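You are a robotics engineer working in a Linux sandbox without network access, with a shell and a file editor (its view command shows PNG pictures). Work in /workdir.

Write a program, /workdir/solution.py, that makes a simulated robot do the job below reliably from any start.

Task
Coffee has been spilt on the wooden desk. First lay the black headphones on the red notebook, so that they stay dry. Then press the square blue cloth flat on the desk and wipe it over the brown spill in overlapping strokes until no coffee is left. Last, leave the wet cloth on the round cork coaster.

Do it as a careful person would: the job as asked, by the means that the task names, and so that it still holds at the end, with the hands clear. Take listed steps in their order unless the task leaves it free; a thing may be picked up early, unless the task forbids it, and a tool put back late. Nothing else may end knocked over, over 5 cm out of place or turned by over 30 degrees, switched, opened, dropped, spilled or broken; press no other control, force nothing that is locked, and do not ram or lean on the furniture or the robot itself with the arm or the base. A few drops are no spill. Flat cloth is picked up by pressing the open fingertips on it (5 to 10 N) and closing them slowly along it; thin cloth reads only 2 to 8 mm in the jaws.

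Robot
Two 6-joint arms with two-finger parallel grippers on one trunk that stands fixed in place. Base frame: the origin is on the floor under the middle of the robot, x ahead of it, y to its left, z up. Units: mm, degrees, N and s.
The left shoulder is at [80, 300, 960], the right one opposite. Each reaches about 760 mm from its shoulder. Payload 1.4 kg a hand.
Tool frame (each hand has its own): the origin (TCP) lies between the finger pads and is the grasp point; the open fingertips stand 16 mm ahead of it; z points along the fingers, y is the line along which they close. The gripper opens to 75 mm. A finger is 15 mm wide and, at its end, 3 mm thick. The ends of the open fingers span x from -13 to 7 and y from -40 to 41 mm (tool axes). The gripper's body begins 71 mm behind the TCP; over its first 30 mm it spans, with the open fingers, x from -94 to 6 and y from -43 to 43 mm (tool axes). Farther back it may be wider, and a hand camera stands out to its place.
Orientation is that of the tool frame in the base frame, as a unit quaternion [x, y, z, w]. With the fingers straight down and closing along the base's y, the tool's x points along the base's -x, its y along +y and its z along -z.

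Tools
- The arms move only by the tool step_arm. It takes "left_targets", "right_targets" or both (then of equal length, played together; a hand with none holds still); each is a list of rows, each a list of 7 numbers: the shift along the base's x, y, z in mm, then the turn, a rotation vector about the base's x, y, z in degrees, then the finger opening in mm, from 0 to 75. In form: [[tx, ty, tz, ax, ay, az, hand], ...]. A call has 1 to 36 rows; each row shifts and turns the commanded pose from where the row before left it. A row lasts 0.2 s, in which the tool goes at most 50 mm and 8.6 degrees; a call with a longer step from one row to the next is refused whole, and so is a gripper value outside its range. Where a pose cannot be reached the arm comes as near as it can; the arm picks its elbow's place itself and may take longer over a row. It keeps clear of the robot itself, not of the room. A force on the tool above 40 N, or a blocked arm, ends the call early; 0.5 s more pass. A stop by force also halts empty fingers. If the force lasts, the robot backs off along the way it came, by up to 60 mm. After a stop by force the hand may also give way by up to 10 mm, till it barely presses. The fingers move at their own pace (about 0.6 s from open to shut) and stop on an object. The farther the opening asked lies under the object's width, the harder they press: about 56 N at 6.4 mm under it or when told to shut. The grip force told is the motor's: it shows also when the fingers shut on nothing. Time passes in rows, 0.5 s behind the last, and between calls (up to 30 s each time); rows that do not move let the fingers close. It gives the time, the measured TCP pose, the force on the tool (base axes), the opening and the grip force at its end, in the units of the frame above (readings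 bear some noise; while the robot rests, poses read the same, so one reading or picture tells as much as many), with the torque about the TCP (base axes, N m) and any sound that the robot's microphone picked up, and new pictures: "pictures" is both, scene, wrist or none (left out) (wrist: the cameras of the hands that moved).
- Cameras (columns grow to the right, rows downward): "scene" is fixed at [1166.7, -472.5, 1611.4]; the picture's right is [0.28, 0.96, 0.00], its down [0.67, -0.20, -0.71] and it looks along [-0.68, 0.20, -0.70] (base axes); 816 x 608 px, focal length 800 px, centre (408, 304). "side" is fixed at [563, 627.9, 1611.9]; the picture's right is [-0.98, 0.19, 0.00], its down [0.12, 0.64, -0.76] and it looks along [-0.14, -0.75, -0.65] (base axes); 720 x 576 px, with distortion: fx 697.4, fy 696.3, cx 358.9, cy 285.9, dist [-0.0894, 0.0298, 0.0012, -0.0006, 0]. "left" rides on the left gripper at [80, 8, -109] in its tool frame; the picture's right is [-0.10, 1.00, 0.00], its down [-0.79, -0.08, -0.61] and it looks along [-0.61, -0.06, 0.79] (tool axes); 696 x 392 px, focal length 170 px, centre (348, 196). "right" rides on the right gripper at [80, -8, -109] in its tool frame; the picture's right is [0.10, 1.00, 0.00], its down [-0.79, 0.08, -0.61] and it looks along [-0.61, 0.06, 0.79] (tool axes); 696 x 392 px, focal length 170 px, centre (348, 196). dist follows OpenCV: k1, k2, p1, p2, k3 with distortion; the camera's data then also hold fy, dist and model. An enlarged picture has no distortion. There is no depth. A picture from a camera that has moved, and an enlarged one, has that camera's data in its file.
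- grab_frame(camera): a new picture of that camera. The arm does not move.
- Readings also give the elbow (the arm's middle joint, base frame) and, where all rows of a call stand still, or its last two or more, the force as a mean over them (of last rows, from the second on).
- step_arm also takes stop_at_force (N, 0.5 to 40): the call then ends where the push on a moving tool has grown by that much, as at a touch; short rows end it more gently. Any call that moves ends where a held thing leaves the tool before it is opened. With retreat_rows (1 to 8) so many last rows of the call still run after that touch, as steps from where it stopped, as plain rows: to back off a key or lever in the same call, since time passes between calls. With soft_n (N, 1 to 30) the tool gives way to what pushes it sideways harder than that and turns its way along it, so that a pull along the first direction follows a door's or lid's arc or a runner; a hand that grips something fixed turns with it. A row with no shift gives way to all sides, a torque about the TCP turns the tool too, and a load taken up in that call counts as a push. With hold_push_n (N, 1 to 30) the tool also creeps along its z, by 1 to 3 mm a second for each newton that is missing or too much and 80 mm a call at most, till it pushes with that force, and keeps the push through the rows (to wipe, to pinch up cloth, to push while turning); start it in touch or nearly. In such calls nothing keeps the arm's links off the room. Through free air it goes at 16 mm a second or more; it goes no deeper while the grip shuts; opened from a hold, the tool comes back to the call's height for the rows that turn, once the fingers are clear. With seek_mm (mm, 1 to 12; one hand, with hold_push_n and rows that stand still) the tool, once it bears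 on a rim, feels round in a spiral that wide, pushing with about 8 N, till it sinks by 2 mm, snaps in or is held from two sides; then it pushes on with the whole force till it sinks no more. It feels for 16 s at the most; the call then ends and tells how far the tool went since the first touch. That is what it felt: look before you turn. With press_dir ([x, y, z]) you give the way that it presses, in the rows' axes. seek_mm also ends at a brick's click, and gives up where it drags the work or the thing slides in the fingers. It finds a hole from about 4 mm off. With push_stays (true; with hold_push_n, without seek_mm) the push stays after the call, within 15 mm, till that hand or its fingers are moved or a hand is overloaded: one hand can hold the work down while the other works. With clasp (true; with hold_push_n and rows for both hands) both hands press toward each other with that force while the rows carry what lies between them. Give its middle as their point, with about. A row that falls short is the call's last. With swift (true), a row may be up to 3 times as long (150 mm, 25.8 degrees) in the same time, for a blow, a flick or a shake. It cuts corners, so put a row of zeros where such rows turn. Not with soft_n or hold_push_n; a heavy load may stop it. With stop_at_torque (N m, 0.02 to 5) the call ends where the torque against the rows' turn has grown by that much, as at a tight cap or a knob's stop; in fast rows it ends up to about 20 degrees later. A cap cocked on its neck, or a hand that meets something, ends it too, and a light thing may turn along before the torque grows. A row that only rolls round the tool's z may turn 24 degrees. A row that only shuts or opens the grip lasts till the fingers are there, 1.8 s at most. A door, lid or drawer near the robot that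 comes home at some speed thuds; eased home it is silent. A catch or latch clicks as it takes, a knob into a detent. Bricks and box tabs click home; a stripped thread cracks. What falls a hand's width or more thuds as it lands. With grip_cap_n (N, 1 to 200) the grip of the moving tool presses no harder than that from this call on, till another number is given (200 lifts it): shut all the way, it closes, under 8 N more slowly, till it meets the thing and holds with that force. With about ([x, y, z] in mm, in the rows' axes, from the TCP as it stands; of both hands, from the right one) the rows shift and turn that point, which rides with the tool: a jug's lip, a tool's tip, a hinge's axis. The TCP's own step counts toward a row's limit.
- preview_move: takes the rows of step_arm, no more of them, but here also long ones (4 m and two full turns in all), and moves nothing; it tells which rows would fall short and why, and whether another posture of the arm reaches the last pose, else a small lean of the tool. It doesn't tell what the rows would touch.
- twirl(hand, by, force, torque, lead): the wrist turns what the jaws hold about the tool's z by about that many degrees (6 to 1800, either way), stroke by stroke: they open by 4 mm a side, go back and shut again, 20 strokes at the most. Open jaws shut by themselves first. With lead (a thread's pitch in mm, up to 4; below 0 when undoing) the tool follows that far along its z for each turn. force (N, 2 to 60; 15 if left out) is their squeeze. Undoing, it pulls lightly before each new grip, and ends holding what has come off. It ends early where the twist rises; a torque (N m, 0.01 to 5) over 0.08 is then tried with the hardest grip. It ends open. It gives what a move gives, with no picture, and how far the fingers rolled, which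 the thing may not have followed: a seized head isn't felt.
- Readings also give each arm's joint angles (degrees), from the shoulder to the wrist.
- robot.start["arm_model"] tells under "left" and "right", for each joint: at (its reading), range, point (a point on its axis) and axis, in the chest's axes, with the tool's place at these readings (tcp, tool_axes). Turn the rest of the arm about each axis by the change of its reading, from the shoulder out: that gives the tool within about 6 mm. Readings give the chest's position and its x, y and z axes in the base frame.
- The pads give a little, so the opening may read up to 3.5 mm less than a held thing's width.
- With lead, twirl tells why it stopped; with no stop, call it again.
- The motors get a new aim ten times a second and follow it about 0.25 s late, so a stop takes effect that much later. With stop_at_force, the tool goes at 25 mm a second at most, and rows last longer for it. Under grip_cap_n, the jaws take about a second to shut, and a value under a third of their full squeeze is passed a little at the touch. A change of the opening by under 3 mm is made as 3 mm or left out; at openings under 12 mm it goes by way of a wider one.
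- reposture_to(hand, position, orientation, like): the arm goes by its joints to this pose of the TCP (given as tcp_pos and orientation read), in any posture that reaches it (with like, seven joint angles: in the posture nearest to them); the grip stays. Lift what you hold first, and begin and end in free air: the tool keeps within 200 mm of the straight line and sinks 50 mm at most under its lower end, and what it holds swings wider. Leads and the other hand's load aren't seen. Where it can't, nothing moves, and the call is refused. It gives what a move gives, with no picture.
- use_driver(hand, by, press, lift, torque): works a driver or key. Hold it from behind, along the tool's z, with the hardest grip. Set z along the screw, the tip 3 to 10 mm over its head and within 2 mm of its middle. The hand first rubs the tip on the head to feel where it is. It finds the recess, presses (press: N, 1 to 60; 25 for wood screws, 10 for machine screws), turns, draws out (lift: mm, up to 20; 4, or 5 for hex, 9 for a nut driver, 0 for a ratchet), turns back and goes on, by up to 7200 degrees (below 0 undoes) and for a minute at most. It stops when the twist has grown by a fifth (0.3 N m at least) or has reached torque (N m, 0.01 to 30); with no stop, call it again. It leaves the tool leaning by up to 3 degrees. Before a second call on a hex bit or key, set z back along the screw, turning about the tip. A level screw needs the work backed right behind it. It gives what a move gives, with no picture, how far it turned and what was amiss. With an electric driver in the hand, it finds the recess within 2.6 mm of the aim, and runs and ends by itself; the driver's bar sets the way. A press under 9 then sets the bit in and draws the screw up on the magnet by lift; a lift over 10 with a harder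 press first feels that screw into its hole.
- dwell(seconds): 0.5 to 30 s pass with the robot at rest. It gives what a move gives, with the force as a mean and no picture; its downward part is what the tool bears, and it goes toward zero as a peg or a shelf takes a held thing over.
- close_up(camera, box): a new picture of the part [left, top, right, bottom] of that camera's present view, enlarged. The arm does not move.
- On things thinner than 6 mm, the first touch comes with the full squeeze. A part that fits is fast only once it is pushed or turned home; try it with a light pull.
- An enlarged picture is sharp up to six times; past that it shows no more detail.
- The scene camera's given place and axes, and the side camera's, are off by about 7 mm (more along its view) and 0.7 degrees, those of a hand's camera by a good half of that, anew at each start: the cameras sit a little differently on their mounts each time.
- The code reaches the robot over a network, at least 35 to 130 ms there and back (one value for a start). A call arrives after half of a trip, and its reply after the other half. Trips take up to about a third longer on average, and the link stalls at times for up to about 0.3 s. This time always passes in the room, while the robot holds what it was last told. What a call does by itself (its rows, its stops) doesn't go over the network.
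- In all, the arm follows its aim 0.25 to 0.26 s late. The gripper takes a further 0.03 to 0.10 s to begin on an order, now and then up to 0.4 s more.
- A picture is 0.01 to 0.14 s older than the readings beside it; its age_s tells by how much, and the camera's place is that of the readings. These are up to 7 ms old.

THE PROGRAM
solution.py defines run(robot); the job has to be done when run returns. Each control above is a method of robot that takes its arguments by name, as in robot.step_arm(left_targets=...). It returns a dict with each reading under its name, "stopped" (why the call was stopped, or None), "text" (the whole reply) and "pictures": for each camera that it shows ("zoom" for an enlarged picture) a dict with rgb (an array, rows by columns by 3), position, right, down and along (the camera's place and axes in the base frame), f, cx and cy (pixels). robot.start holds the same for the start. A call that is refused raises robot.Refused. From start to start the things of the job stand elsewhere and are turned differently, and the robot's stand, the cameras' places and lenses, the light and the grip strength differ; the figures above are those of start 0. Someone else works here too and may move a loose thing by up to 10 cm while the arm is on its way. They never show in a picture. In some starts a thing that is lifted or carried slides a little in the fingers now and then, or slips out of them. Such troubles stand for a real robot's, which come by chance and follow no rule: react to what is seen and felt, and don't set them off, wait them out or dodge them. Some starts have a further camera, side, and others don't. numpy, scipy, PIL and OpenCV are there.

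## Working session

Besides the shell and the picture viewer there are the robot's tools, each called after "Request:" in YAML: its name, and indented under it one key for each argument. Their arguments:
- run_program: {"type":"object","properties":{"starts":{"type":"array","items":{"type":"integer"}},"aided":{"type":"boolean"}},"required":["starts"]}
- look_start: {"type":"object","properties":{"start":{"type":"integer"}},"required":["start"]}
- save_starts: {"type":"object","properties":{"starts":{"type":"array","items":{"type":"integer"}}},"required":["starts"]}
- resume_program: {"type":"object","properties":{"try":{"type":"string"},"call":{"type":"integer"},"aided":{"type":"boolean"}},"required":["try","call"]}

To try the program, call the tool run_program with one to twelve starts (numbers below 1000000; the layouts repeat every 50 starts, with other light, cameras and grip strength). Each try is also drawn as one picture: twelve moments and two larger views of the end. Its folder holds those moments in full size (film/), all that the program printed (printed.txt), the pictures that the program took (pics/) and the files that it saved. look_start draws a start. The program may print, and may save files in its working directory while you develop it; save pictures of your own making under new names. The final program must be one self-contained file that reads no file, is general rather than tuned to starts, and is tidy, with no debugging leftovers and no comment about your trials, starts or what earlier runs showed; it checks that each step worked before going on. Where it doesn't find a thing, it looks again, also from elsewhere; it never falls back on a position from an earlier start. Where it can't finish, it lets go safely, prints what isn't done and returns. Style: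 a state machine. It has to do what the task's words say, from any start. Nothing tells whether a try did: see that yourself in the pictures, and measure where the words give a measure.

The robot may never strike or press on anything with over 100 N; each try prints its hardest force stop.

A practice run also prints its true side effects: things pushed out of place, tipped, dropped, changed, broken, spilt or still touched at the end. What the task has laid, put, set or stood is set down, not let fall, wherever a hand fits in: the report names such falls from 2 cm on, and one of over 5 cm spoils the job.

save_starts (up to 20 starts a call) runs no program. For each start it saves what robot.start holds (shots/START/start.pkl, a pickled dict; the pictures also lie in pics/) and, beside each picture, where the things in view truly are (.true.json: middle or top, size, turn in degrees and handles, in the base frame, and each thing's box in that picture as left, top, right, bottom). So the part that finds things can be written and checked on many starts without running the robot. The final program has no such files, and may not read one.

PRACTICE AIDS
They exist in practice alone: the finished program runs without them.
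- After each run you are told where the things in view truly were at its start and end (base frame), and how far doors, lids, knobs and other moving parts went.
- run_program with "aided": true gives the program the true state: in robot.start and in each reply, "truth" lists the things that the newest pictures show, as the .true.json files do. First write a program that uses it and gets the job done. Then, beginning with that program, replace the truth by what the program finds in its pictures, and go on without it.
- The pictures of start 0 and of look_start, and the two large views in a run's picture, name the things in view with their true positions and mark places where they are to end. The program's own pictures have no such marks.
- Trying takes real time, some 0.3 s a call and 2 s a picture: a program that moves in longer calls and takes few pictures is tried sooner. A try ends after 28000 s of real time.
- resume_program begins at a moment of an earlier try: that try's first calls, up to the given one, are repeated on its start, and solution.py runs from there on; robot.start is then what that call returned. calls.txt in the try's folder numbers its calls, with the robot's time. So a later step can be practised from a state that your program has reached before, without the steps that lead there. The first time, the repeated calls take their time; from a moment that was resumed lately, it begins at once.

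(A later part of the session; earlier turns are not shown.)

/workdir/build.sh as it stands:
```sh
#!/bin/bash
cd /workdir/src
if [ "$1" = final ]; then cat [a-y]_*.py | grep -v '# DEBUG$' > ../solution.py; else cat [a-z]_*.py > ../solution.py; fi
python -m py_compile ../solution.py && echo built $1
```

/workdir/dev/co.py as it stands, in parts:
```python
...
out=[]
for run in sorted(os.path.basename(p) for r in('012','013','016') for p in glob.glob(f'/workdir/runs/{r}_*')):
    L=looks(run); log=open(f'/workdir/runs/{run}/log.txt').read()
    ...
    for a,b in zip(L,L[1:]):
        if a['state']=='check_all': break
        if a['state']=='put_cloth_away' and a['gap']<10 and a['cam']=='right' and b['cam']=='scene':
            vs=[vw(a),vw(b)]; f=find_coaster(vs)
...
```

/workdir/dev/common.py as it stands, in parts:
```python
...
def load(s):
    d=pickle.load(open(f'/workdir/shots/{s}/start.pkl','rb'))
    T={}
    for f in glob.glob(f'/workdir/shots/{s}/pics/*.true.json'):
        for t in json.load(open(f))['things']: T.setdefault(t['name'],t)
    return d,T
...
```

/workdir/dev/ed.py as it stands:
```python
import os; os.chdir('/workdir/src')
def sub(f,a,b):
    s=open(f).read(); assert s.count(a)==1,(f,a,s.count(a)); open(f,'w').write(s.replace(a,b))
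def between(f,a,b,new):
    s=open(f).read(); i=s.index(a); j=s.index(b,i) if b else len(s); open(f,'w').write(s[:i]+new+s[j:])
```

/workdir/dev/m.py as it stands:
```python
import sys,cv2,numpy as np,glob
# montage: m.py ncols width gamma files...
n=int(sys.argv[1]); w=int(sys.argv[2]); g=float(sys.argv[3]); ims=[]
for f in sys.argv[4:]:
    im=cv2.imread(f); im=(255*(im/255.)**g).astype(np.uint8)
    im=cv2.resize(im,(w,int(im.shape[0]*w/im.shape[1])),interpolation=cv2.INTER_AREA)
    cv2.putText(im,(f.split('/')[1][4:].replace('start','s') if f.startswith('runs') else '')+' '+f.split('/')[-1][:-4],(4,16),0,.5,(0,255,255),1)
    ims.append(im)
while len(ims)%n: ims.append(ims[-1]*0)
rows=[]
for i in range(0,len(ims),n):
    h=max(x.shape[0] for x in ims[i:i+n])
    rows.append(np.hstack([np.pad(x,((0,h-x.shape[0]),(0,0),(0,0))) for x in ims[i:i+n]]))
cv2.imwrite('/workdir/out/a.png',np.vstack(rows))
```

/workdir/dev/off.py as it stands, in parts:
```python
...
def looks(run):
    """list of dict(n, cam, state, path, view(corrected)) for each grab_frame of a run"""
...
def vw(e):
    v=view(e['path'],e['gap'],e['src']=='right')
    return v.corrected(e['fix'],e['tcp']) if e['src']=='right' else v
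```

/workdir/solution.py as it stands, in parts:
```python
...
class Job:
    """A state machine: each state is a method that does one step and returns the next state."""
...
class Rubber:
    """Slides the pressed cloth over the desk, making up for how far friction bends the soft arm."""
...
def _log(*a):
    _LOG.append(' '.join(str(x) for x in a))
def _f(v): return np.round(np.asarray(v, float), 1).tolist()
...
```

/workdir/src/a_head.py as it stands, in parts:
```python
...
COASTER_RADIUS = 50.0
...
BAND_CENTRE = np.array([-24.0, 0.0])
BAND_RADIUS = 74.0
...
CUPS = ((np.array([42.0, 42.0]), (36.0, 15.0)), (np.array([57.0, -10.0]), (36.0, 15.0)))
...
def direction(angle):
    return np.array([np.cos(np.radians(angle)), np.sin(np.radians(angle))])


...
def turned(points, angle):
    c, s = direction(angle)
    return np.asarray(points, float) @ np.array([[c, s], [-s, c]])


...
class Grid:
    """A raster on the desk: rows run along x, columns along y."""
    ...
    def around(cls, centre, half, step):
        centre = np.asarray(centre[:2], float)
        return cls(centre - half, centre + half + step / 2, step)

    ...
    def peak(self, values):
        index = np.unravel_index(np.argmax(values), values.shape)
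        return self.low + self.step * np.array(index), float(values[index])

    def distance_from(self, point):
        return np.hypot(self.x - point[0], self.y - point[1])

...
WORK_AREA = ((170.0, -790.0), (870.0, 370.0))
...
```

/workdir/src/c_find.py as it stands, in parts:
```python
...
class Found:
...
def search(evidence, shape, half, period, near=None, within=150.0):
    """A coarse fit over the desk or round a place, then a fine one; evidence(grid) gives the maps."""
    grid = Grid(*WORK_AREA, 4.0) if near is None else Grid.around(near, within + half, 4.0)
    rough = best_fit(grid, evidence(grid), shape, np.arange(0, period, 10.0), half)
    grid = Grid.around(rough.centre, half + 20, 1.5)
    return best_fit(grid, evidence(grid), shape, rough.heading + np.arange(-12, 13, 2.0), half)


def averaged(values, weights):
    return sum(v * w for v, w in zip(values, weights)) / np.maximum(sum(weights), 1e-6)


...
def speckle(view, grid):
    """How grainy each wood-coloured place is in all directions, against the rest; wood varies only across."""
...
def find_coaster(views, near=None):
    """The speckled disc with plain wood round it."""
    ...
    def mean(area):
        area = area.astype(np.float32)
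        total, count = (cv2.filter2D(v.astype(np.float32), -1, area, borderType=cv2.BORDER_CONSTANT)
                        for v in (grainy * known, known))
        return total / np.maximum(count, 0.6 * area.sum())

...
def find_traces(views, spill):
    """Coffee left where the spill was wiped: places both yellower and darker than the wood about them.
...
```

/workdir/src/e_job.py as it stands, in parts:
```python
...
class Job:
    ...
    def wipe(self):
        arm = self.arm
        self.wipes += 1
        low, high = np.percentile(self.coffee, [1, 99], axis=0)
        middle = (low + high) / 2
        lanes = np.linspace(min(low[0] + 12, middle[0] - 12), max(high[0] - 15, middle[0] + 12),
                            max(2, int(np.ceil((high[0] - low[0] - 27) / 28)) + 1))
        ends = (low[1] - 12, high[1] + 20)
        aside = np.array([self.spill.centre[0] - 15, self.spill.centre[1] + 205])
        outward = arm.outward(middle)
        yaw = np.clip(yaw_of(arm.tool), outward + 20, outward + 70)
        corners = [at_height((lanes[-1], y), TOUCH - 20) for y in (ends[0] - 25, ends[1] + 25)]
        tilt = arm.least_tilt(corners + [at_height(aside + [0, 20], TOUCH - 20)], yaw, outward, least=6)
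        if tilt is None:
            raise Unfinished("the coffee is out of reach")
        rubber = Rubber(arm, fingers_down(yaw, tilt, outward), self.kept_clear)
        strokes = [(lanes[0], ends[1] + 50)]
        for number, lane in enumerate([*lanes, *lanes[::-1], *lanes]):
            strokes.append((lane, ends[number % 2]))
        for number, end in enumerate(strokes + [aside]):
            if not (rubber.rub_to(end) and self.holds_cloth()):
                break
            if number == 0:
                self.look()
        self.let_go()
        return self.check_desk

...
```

View /workdir/out/a.png

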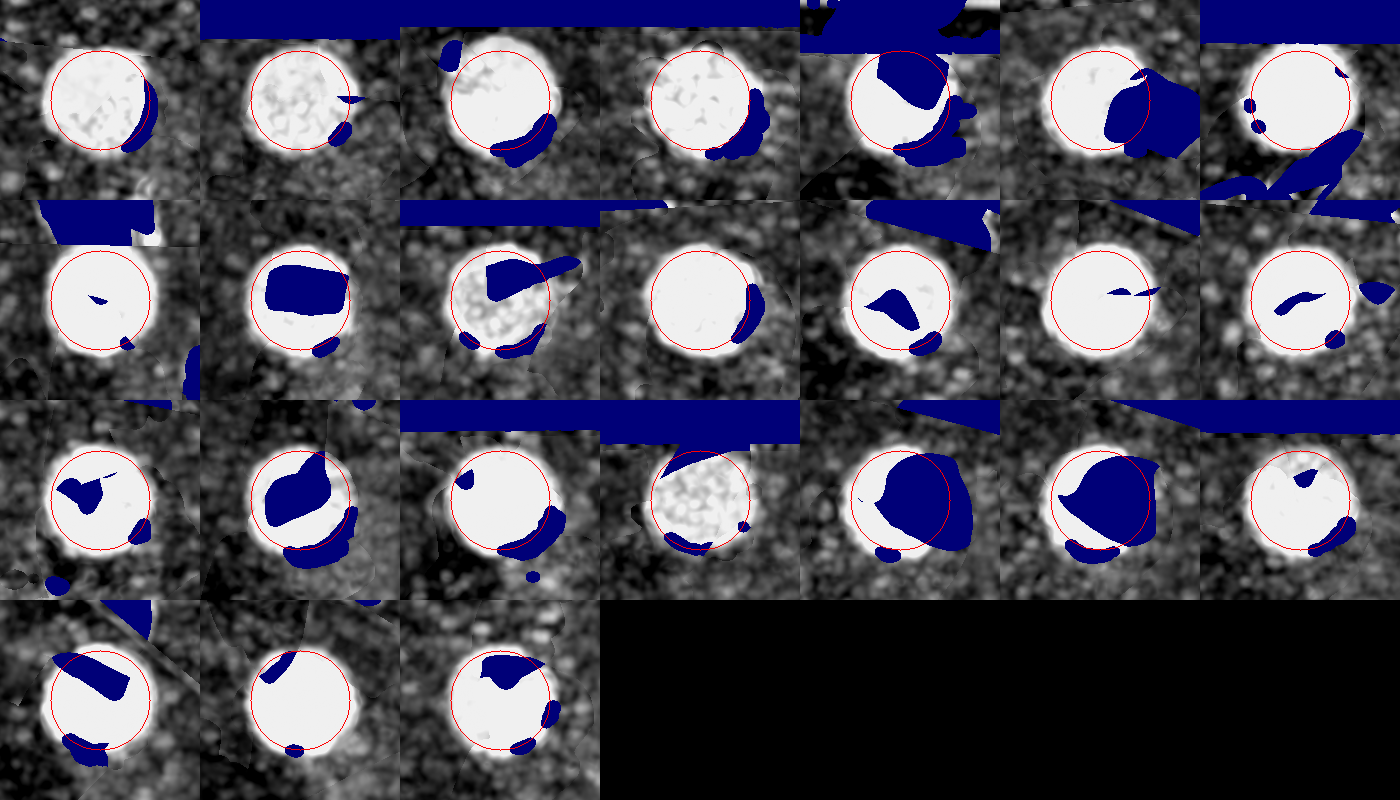

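```bash
cd /workdir/dev; cat > co2.py <<'E'
from off import *
import pickle
out=pickle.load(open('/workdir/out/co.pkl','rb')); R=[]
for run,n,ref,tcp,f,(g,k) in out:
    grid=Grid.around(ref,160.,1.); r=Grid.around((0,0),64.,1.).distance_from((0,0)); res=[f[0]-ref]
    for th,RR in((0.6,54),(0.6,56),(0.6,58),(0.5,56),(0.7,55)):
        s=cv2.filter2D(((g-th)*k).astype('f'),-1,(r<RR).astype('f'),borderType=cv2.BORDER_CONSTANT)
        res.append(grid.peak(s)[0]-ref)
    R.append(res)
    if 'start17' in run: print(*res)
R=np.array(R); print(R.mean(0).T); d=np.linalg.norm(R,axis=2); print(d.mean(0),d.max(0))
E
python co2.py
```

```text
[2. 2.] [1. 1.] [1. 1.] [1. 1.] [1. 1.] [1. 1.]
[  0. -14.] [ 3. -6.] [ 3. -3.] [ 3. -2.] [ 3. -4.] [ 3. -4.]
[ -8. -22.] [-1. -6.] [ 1. -4.] [ 2. -2.] [ 0. -4.] [ 0. -4.]
[[-0.  -0.8 -0.3  0.1 -0.3 -0.5]
 [-1.1  0.4  0.9  1.4  0.8  0.8]]
[3.8 2.7 2.5 2.8 2.5 2.6] [23.4  8.1  8.9  8.6  8.9  8.9]
```

```bash
cd /workdir/dev; python - <<'E'
from ed import *
between('c_find.py',"def find_coaster(","def find_traces(",'''def find_coaster(views):
    """The speckled disc with plain wood round it; where it is hidden, it counts for nothing."""
    fine, grid = Grid(*WORK_AREA, 1.0), Grid(*WORK_AREA, 2.0)
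    values, weights = zip(*(speckle(view, fine) for view in views))
    grainy, known = averaged(values, weights)[::2, ::2], (sum(weights) > 0)[::2, ::2]
    radius = Grid.around((0, 0), 76.0, 2.0).distance_from((0, 0))

    def total(values, area):
        return cv2.filter2D(np.float32(values * known), -1, np.float32(area), borderType=cv2.BORDER_CONSTANT)

    def mean(area):
        return total(grainy, area) / np.maximum(total(1.0, area), 0.6 * area.sum())

    ring = (radius > COASTER_RADIUS + 4) & (radius < 76)
    rough, score = grid.peak(mean(radius < COASTER_RADIUS) - np.maximum(mean(ring), 0))
    fit = np.where(grid.distance_from(rough) < 40, total(grainy - 0.6, radius < COASTER_RADIUS + 6), -np.inf)
    return Found(grid.peak(fit)[0], score=score) if score > 0.7 else None


''')
E
cat > co3.py <<'E'
from off import *
import re
for run in sorted(os.path.basename(p) for r in('016',) for p in glob.glob(f'/workdir/runs/{r}_*')):
    L=looks(run); ref=None; row=[]
    for a,b in zip(L,L[1:]):
        if {a['cam'],b['cam']}=={'right','scene'} and (a['cam']=='right' or ref is None) and a['state'] in('survey','check_desk','put_cloth_away','check_all'):
            f=find_coaster([vw(a),vw(b)])
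            if ref is None: ref=f.centre
            row.append(a['state'][-4:]+':'+('-' if f is None else f"{(f.centre-ref).astype(int).tolist()}{f.score:.2f}".replace(' ','')))
    print(run[9:],*row)
E
python co3.py
```

```text
12 rvey:[0,0]1.20 rvey:[2,-2]1.24 desk:[4,-2]1.31 away:[4,-2]1.30 away:[2,0]1.24 away:[2,-2]1.40 _all:- _all:-
13 rvey:[0,0]1.19 desk:[2,2]1.44 away:[2,0]1.45 away:[0,2]1.23 away:[0,0]1.30 _all:- _all:-
15 rvey:[0,0]1.14 rvey:[2,0]1.15 desk:[4,-2]1.20 away:[4,0]1.16 away:[0,2]1.04 away:[0,0]1.13 _all:- _all:-
17 rvey:[0,0]1.14 desk:[0,0]1.19 away:[2,-2]1.20 away:[0,0]1.09 away:[2,-4]1.03 away:[-2,-4]0.85 _all:[0,2]0.74 _all:[2,6]0.91 away:[-2,4]0.83 away:[6,22]1.13 away:[8,20]1.16 _all:- _all:-
19 rvey:[0,0]1.25 desk:[2,0]1.22 away:[2,0]1.23 away:[0,2]1.08 away:[2,0]1.26 _all:- _all:-
22 rvey:[0,0]1.22 desk:[2,-2]1.34 away:[2,-2]1.34 away:[2,0]1.33 away:[0,-2]1.27 _all:- _all:-
23 rvey:[0,0]1.33 desk:[2,2]1.45 away:[2,2]1.44 away:[0,2]1.27 away:[2,2]1.36 _all:- _all:-
24 rvey:[0,0]1.12 rvey:[2,0]1.16 desk:[4,4]1.16 away:[4,2]1.28 away:[2,4]1.07 away:[2,0]1.16 _all:[4,-2]0.72 _all:-
```

```bash
cd /workdir; cat > dev/moved.py <<'E'
import re,glob,sys,numpy as np
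for f in sorted(sum([glob.glob(f'/workdir/runs/{r}_start*/log.txt') for r in sys.argv[1:]],[])):
    st=None; last={}; ev=[]; gap=75; o=75
    for l in open(f):
        if l.startswith('STATE'): st=l.split()[1]
        m=re.search(r' o=(\d+) .*gap=(\S+)',l)
        if m: o=int(m[1]); n=l.split()[0]
        m=re.match(r'\s+TRUE (.*?) \[(.*?)\]',l)
        if m:
            p=np.array(eval(m[2]))
            if m[1] in last and np.linalg.norm(p-last[m[1]])>12:
                held=o==0 and ((m[1]=='headphones' and 'headph' in st) or (m[1]=='cleaning cloth' and 'headph' not in st))
                if not held: ev.append((n,st[:9],m[1][:5],(p-last[m[1]]).astype(int).tolist()))
            last[m[1]]=p
    if ev: print(f.split('/')[-2],ev)
E
python dev/moved.py 012 013 016; python dev/hp.py 016
```

```text
012_start1 [('57', 'wipe', 'clean', [-28, 15, -1])]
012_start14 [('24', 'lay_headp', 'headp', [8, -4, -23]), ('53', 'wipe', 'clean', [-20, 3, 0])]
012_start18 [('56', 'wipe', 'clean', [-33, 13, -2])]
012_start20 [('55', 'wipe', 'clean', [-34, 17, -1])]
012_start3 [('51', 'wipe', 'clean', [-18, 15, -1])]
012_start8 [('51', 'wipe', 'clean', [-16, 7, 0])]
013_start0 [('49', 'take_clot', 'clean', [-39, -25, -2]), ('74', 'wipe', 'clean', [-31, 19, -2])]
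013_start11 [('54', 'wipe', 'clean', [-15, 4, 0])]
013_start2 [('32', 'lay_headp', 'headp', [11, -6, -15]), ('59', 'wipe', 'clean', [-45, 13, -1])]
013_start4 [('48', 'take_clot', 'clean', [-28, -55, -1]), ('74', 'wipe', 'clean', [-27, 8, 1])]
013_start5 [('58', 'wipe', 'clean', [-30, 17, 0]), ('86', 'put_cloth', 'clean', [-9, 8, 2])]
013_start6 [('55', 'wipe', 'clean', [-10, 8, 1])]
013_start9 [('55', 'wipe', 'clean', [-15, 5, -1])]
016_start12 [('56', 'wipe', 'clean', [-17, 16, 0])]
016_start13 [('52', 'wipe', 'clean', [-10, 8, 0])]
016_start15 [('54', 'wipe', 'clean', [-12, 16, -1])]
016_start17 [('56', 'wipe', 'clean', [-7, 10, 0]), ('101', 'put_cloth', 'coast', [5, 13, 0])]
016_start19 [('50', 'wipe', 'clean', [-10, 9, 0])]
016_start22 [('68', 'wipe', 'clean', [-11, 18, -1])]
016_start12 
    grip z=851>848 lean=18 gap=10.4 hpz=893 t=19 dyaw=-1 | hov z=877 lean=11 hpz=902 bot=835 t=12 off=[4.5,-9.0] end d=(12,8) z=875 yaw=-122
016_start13 
    grip z=851>846 lean=13 gap=10.8 hpz=881 t=12 dyaw=-7 | hov z=886 lean=11 hpz=917 bot=851 t=11 off=[1.5,-15.5] end d=(7,-3) z=875 yaw=-110
016_start15 
    grip z=854>847 lean=7 gap=11.0 hpz=871 t=5 dyaw=8 | hov z=886 lean=3 hpz=903 bot=856 t=2 off=[1.5,11.0] end d=(2,12) z=875 yaw=-106
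016_start17 
    grip z=851>841 lean=4 gap=12.6 hpz=862 t=0 dyaw=14 | hov z=885 lean=-0 hpz=901 bot=853 t=3 off=[1.5,21.5] | hov z=875 lean=-1 hpz=888 bot=836 t=4 off=[1.5,21.5] end d=(9,-3) z=879 yaw=-80
016_start19 
    grip z=854>848 lean=4 gap=10.2 hpz=867 t=3 dyaw=1 | hov z=886 lean=3 hpz=906 bot=859 t=2 off=[1.5,0.0] end d=(1,5) z=878 yaw=-98
016_start22 
    grip z=850>848 lean=15 gap=10.5 hpz=888 t=16 dyaw=-3 | hov z=885 lean=-0 hpz=895 bot=841 t=9 off=[3.0,-8.0] end d=(2,8) z=875 yaw=-121
016_start23 
    grip z=849>845 lean=-1 gap=10.4 hpz=864 t=3 dyaw=3 | hov z=887 lean=0 hpz=910 bot=861 t=4 off=[1.5,4.5] end d=(9,4) z=879 yaw=-105
016_start24 
    grip z=854>847 lean=5 gap=11.7 hpz=864 t=1 dyaw=12 | hov z=883 lean=-0 hpz=895 bot=846 t=3 off=[-1.0,17.5] end d=(1,13) z=875 yaw=-106
```

```bash
cd /workdir; python dev/m.py 4 480 0.8 runs/016_start*/pics/*zoom.png
```

```text
(no output)
```

View /workdir/out/a.png

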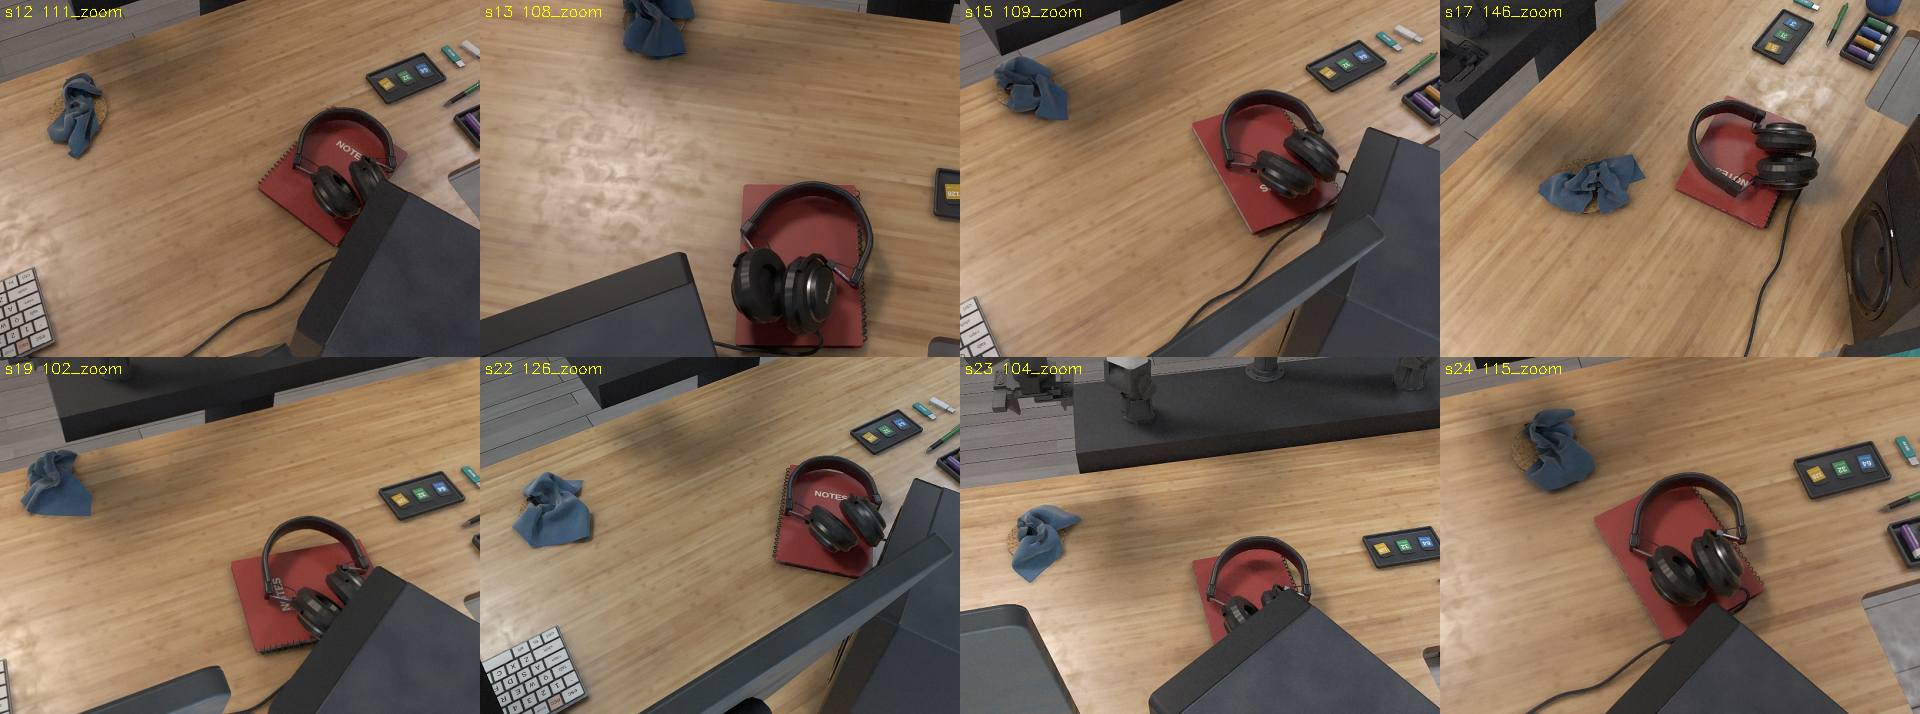

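```bash
cd /workdir; for r in runs/012_* runs/013_* runs/016_*; do echo -n "$r "; grep "TRUE headphones" $r/log.txt | tail -1 | tr -d '\n'; grep "TRUE notebook" $r/log.txt | tail -1 | cut -c12-60; done; grep "TRUE headphones" runs/016_start17/log.txt | head -1;  awk '/STATE lay_/{p=1} /STATE take_/{p=0} p' runs/016_start23/log.txt | cut -c1-150
```

```text
runs/012_start0       TRUE headphones [721.0, -445.0, 862.0] yaw=-90.0 tilt=3 z=[814.0, 910.0]notebook [651.0, -230.0, 826.0] yaw=101.0 tilt=0 
runs/012_start1       TRUE headphones [697.0, -148.0, 875.0] yaw=-115.0 tilt=3 z=[827.0, 923.0]notebook [689.0, -161.0, 826.0] yaw=4.0 tilt=0 z=
runs/012_start10       TRUE headphones [593.0, -185.0, 875.0] yaw=-102.0 tilt=3 z=[827.0, 923.0]notebook [592.0, -206.0, 826.0] yaw=-20.0 tilt=0 
runs/012_start14       TRUE headphones [634.0, -107.0, 875.0] yaw=-98.0 tilt=3 z=[827.0, 923.0]notebook [645.0, -109.0, 826.0] yaw=-89.0 tilt=0 
runs/012_start18       TRUE headphones [674.0, -94.0, 875.0] yaw=-110.0 tilt=3 z=[827.0, 923.0]notebook [664.0, -105.0, 826.0] yaw=40.0 tilt=0 z
runs/012_start20       TRUE headphones [694.0, -133.0, 875.0] yaw=-93.0 tilt=3 z=[827.0, 923.0]notebook [689.0, -145.0, 826.0] yaw=119.0 tilt=0 
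runs/012_start3       TRUE headphones [697.0, -112.0, 875.0] yaw=-121.0 tilt=3 z=[827.0, 923.0]notebook [686.0, -125.0, 826.0] yaw=85.0 tilt=0 z
runs/012_start8       TRUE headphones [619.0, -220.0, 879.0] yaw=-109.0 tilt=9 z=[822.0, 935.0]notebook [609.0, -229.0, 826.0] yaw=76.0 tilt=0 z
runs/013_start0       TRUE headphones [646.0, -232.0, 875.0] yaw=-90.0 tilt=3 z=[827.0, 923.0]notebook [651.0, -230.0, 826.0] yaw=101.0 tilt=0 
runs/013_start11       TRUE headphones [606.0, -143.0, 875.0] yaw=-93.0 tilt=3 z=[827.0, 923.0]notebook [616.0, -136.0, 826.0] yaw=170.0 tilt=0 
runs/013_start2       TRUE headphones [699.0, -167.0, 874.0] yaw=-79.0 tilt=2 z=[829.0, 920.0]notebook [692.0, -148.0, 826.0] yaw=-86.0 tilt=0 
runs/013_start4       TRUE headphones [639.0, -115.0, 875.0] yaw=-58.0 tilt=3 z=[827.0, 923.0]notebook [636.0, -112.0, 826.0] yaw=13.0 tilt=0 z
runs/013_start5       TRUE headphones [595.0, -163.0, 875.0] yaw=-127.0 tilt=3 z=[827.0, 923.0]notebook [594.0, -161.0, 826.0] yaw=178.0 tilt=0 
runs/013_start6       TRUE headphones [625.0, -234.0, 875.0] yaw=-79.0 tilt=3 z=[827.0, 923.0]notebook [616.0, -207.0, 826.0] yaw=-24.0 tilt=0 
runs/013_start7       TRUE headphones [643.0, -152.0, 879.0] yaw=-103.0 tilt=9 z=[822.0, 935.0]notebook [640.0, -149.0, 826.0] yaw=30.0 tilt=0 z
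runs/013_start9       TRUE headphones [632.0, -166.0, 875.0] yaw=-80.0 tilt=3 z=[827.0, 923.0]notebook [633.0, -150.0, 826.0] yaw=2.0 tilt=0 z=
runs/016_start12       TRUE headphones [704.0, -154.0, 875.0] yaw=-122.0 tilt=3 z=[827.0, 923.0]notebook [692.0, -162.0, 826.0] yaw=24.0 tilt=0 z
runs/016_start13       TRUE headphones [669.0, -117.0, 875.0] yaw=-110.0 tilt=3 z=[827.0, 923.0]notebook [662.0, -114.0, 826.0] yaw=-81.0 tilt=0 
runs/016_start15       TRUE headphones [625.0, -178.0, 875.0] yaw=-106.0 tilt=3 z=[827.0, 923.0]notebook [623.0, -190.0, 826.0] yaw=-101.0 tilt=0
runs/016_start17       TRUE headphones [622.0, -231.0, 879.0] yaw=-80.0 tilt=9 z=[822.0, 935.0]notebook [613.0, -228.0, 826.0] yaw=-172.0 tilt=0
runs/016_start19       TRUE headphones [647.0, -149.0, 878.0] yaw=-98.0 tilt=8 z=[823.0, 934.0]notebook [646.0, -154.0, 826.0] yaw=172.0 tilt=0 
runs/016_start22       TRUE headphones [642.0, -224.0, 875.0] yaw=-121.0 tilt=3 z=[827.0, 923.0]notebook [640.0, -232.0, 826.0] yaw=46.0 tilt=0 z
runs/016_start23       TRUE headphones [562.0, -171.0, 879.0] yaw=-105.0 tilt=9 z=[822.0, 935.0]notebook [553.0, -175.0, 826.0] yaw=-88.0 tilt=0 
runs/016_start24       TRUE headphones [601.0, -202.0, 875.0] yaw=-106.0 tilt=3 z=[827.0, 923.0]notebook [600.0, -215.0, 826.0] yaw=-76.0 tilt=0 
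      TRUE headphones [671.0, -445.0, 862.0] yaw=-90.0 tilt=3 z=[814.0, 910.0]
STATE lay_headphones
   13 t=21.5 n=5 d=[6, 0, 37] o=0 -> [514, -396, 871] yaw=90 lean=[-1.9, 0.2] F=[-1, 0, -4] gap=10.4  
      TRUE headphones [615.0, -389.0, 888.0] yaw=-87.0 tilt=3 z=[840.0, 937.0]
   14 t=22.5 n=2 d=[6, 0, 11] o=0 -> [516, -395, 874] yaw=90 lean=[-1.5, 0.1] F=[0, 0, -5] gap=10.4  
      TRUE headphones [617.0, -390.0, 891.0] yaw=-88.0 tilt=3 z=[844.0, 939.0]
   15 t=23.5 n=2 d=[4, -1, 8] o=0 -> [524, -396, 884] yaw=90 lean=[0.7, 0.1] F=[9, -1, -1] gap=10.4  
      TRUE headphones [623.0, -391.0, 904.0] yaw=-88.0 tilt=2 z=[860.0, 949.0]
   16 t=26.9 n=14 d=[-78, 204, -2] o=0 -> [445, -199, 887] yaw=92 lean=[0.4, -1.1] F=[2, -1, -4] gap=10.4  
      TRUE headphones [546.0, -194.0, 909.0] yaw=-86.0 tilt=5 z=[860.0, 957.0]
      OTHER rechargeable cell [625.0, 152.0, 831.0] nearest [625.0, 182.0, 831.0]
   17 t=27.7 n=1 d=[0, 7, -5] o=0 -> [445, -195, 887] yaw=93 lean=[0.4, -0.6] F=[-4, -2, -4] gap=10.4  
      TRUE headphones [546.0, -189.0, 910.0] yaw=-85.0 tilt=4 z=[861.0, 958.0]
   18 grab_frame ['right']
      fix [-2.6, 1.2, 3.4, -1.6, -5.8, -2.4] (139, 139)
   19 grab_frame ['scene']
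      find_notebook: [547.5, -183.0] h=2 s=0.64
      find_headphones: [544.5, -195.2] h=4 s=0.57
      held_offset [1.5, 4.5]
   20 t=30.2 n=5 d=[3, 11, -19] o=0 -> [450, -192, 873] yaw=93 lean=[0.7, 0.3] F=[-6, -3, -1] gap=10.4  
      TRUE headphones [552.0, -178.0, 896.0] yaw=-85.0 tilt=2 z=[851.0, 942.0]
   21 t=33.2 n=12 d=[0, 0, 0] o=0 -> [452, -191, 854] yaw=93 lean=[0.9, 0.4] F=[2, 0, 3] gap=10.4 [3.0] 
      TRUE headphones [553.0, -177.0, 878.0] yaw=-85.0 tilt=2 z=[832.0, 923.0]
   22 t=34.2 n=2 d=[0, 0, 0] o=0 -> [452, -191, 854] yaw=93 lean=[0.9, 0.4] F=[1, 0, 2] gap=10.7  
      TRUE headphones [553.0, -177.0, 877.0] yaw=-85.0 tilt=2 z=[832.0, 922.0]
   23 t=35.2 n=2 d=[0, 0, 0] o=0 -> [454, -190, 853] yaw=93 lean=[1.4, 0.6] F=[4, 0, 2] gap=11.2  
      TRUE headphones [555.0, -176.0, 875.0] yaw=-84.0 tilt=0 z=[833.0, 916.0]
   24 t=36.2 n=2 d=[0, 0, 0] o=0 -> [454, -190, 853] yaw=93 lean=[1.4, 0.6] F=[3, 0, 3] gap=11.2  
   25 t=37.2 n=1 d=[0, 0, 0] o=24 -> [460, -187, 853] yaw=93 lean=[2.9, 1.3] F=[0, 0, 1] gap=24.1  
      TRUE headphones [561.0, -171.0, 879.0] yaw=-105.0 tilt=8 z=[823.0, 934.0]
   26 t=39.0 n=6 d=[0, 0, 35] o=45 -> [459, -186, 877] yaw=94 lean=[2.2, 0.9] F=[1, 0, -2] gap=45.2  
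      TRUE headphones [562.0, -171.0, 879.0] yaw=-105.0 tilt=9 z=[822.0, 935.0]
   27 t=40.9 n=6 d=[-3, -1, 78] o=45 -> [457, -186, 956] yaw=94 lean=[2.4, 1.1] F=[-4, -2, -3] gap=45.2  
STATE check_headphones
   28 grab_frame ['right']
      fix [-2.8, 0.9, 3.5, -1.6, -4.5, -2.8] (144, 147)
   29 grab_frame ['scene']
      find_notebook: [547.0, -184.0] h=4 s=0.61
      find_headphones: [556.0, -173.5] h=-24 s=0.56
      find_headphones: [555.0, -176.0] h=-26 s=0.53
```

```bash
cd /workdir/dev; cat > sup.py <<'E'
from off import *
import re
import matplotlib; matplotlib.use('Agg')
E
python -c "import matplotlib" ; cat > sup.py <<'E'
from off import *
import re
ims=[]
for run in sorted(p for r in sys.argv[1:] for p in glob.glob(f'/workdir/runs/{r}_*')):
    log=open(run+'/log.txt').read()
    h=re.findall(r'TRUE headphones \[(.*?)\] yaw=(\S+) tilt=(\S+)',log)[-1]; n=re.findall(r'TRUE notebook \[(.*?)\] yaw=(\S+)',log)[-1]
    hc=np.array(eval(h[0])); hh=float(h[1])+90; nc=np.array(eval(n[0])); ny=float(n[1])
    if hc[2]<870: continue
    cor=nc[:2]+turned(np.array([[1,1],[1,-1],[-1,-1],[-1,1]])*[77.5,105],ny)
    loc=turned(cor-hc[:2],-hh)
    im=np.full((300,300,3),255,'u1'); P=lambda p:(int(150-p[1]),int(150-p[0]))
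    cv2.fillPoly(im,[np.array([P(p) for p in loc])],(150,150,255))
    for a in range(85,276,3): cv2.circle(im,P(BAND_CENTRE+BAND_RADIUS*direction(a)),2,(0,0,0),-1)
    for c,(a,b) in CUPS: cv2.ellipse(im,P(c),(int(b),int(a)),0,0,360,(0,0,0),1)
    cv2.putText(im,os.path.basename(run)+f' t={h[2]}',(3,14),0,.5,(255,0,0) if int(h[2])<5 else (0,0,255),1 if int(h[2])<5 else 2); ims.append(im)
ims+=[ims[0]*0]*(-len(ims)%6)
cv2.imwrite('/workdir/out/a.png',np.vstack([np.hstack(ims[i:i+6]) for i in range(0,len(ims),6)]))
E
python sup.py 012 013 016
```

```text
Traceback (most recent call last):
  File "<string>", line 1, in <module>
    import matplotlib
ModuleNotFoundError: No module named 'matplotlib'
```

View /workdir/out/a.png

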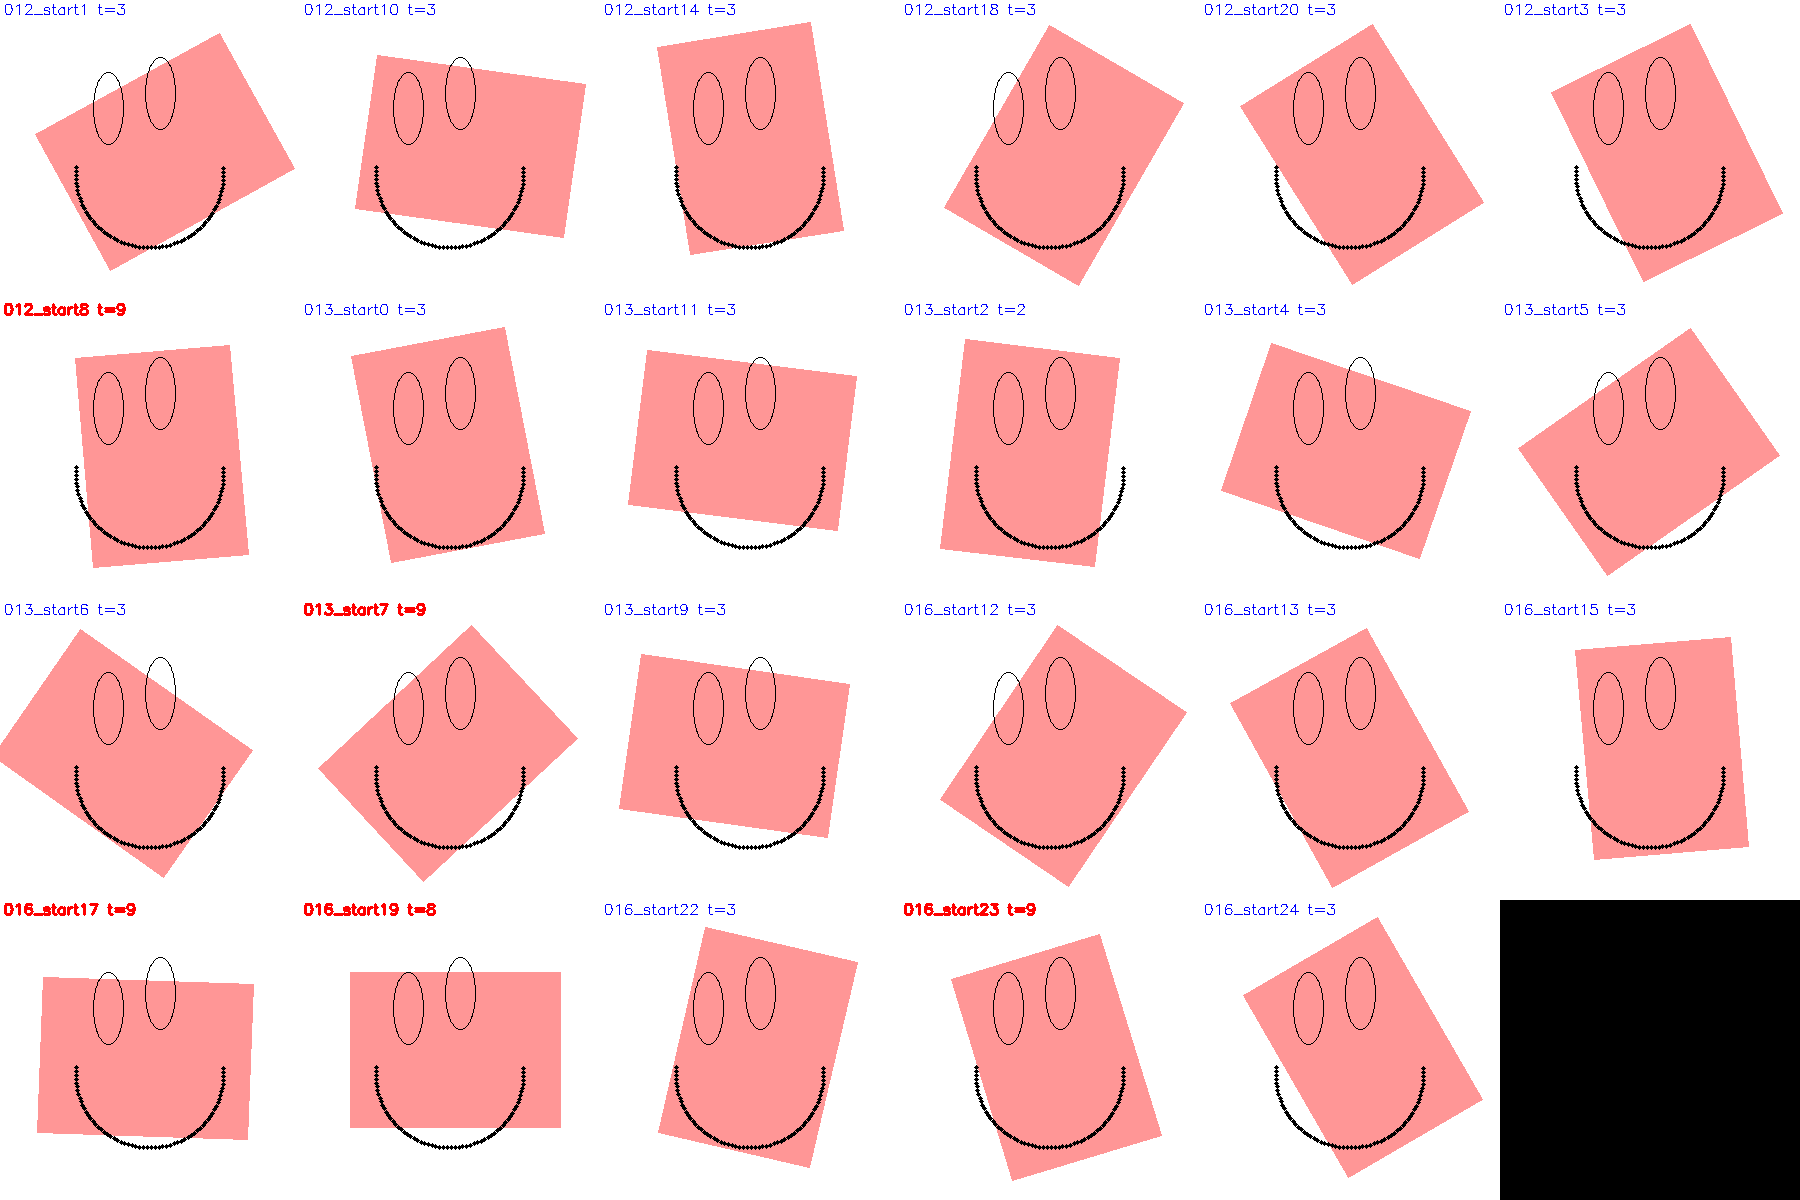

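```bash
cd /workdir/dev; python - <<'E'
from off import *
ims=[]
for run in('016_start17','016_start19','016_start23','016_start24'):
    L=looks(run); e=[e for e in L if e['state']=='check_all' and e['cam']=='right'][1]
    im=cv2.imread(e['path'])[0:200,300:640]; ims.append(cv2.resize(im,None,fx=2.6,fy=2.6,interpolation=cv2.INTER_CUBIC))
cv2.imwrite('/workdir/out/a.png',np.vstack([np.hstack(ims[:2]),np.hstack(ims[2:])]))
E
```

```text
(no output)
```

View /workdir/out/a.png

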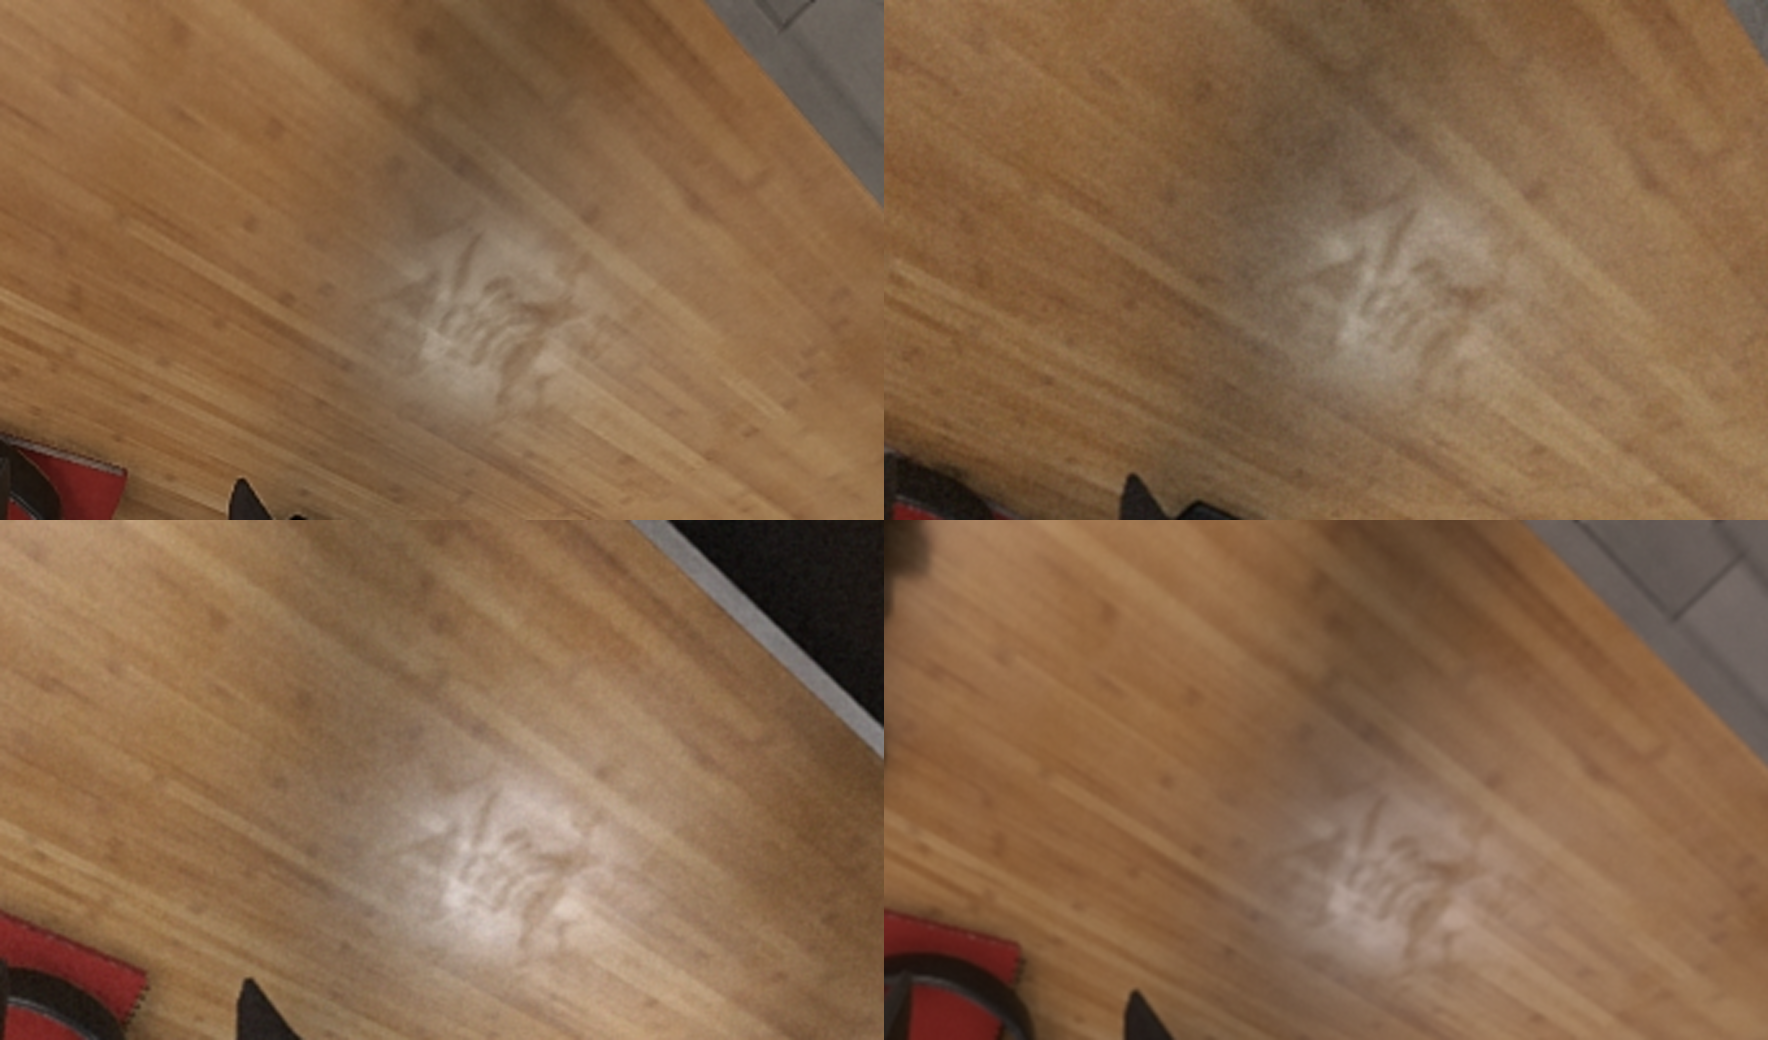

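```bash
cd /workdir/dev; python - <<'E'
from off import *
ims=[]
for run in('016_start17','016_start19','016_start23','016_start24'):
    L=looks(run); e=[e for e in L if e['state']=='check_headphones' and e['cam']=='right'][0]
    im=cv2.imread(e['path'])[40:280,140:480]; ims.append(cv2.resize((255*(im/255.)**.6).astype('u1'),None,fx=2,fy=2,interpolation=cv2.INTER_CUBIC))
cv2.imwrite('/workdir/out/a.png',np.vstack([np.hstack(ims[:2]),np.hstack(ims[2:])]))
E
```

```text
(no output)
```

View /workdir/out/a.png

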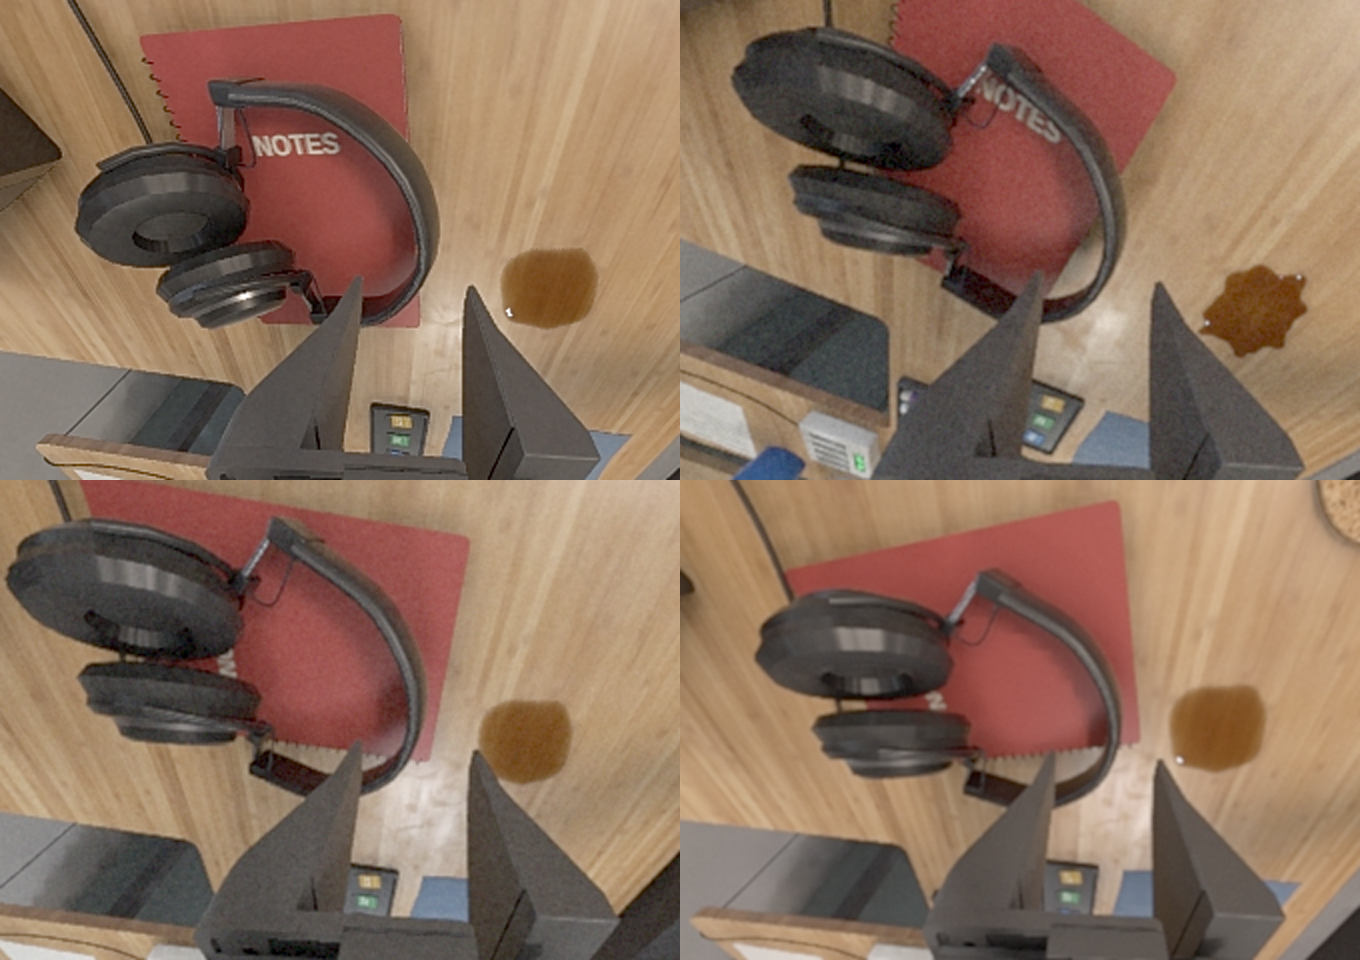

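```bash
cd /workdir; ./build.sh; cat >> solution.py <<'E'

# ---- experiment: stale places and a poor first wipe
_rng = np.random.default_rng(int(_time.time() * 1000) % 100000)
def _shift(found, lo=60, hi=100, sector=(0, 360)):
    d = _rng.uniform(lo, hi) * direction(_rng.uniform(*sector))
    found.centre = found.centre + d
    if found.points is not None: found.points = found.points + d
    _log('SHIFT', _f(d))
_survey, _check_desk, _wipe = Job.survey, Job.check_desk, Job.wipe
def survey(self):
    s = _survey(self)
    _shift(self.headphones, sector=(90, 270)); _shift(self.cloth)
    return s
def check_desk(self):
    s = _check_desk(self)
    _shift(self.coaster, sector=(90, 300))
    return s
_rub = Rubber.rub_to
_N = [0]
def rub_to(self, end):
    _N[0] += 1
    if _R.job.wipes == 1 and 2 < _N[0] and abs(end[1] - _R.job.spill.centre[1] - 205) > 1: return True
    return _rub(self, end)
Job.survey, Job.check_desk, Rubber.rub_to = survey, check_desk, rub_to
E
```

```text
built
```

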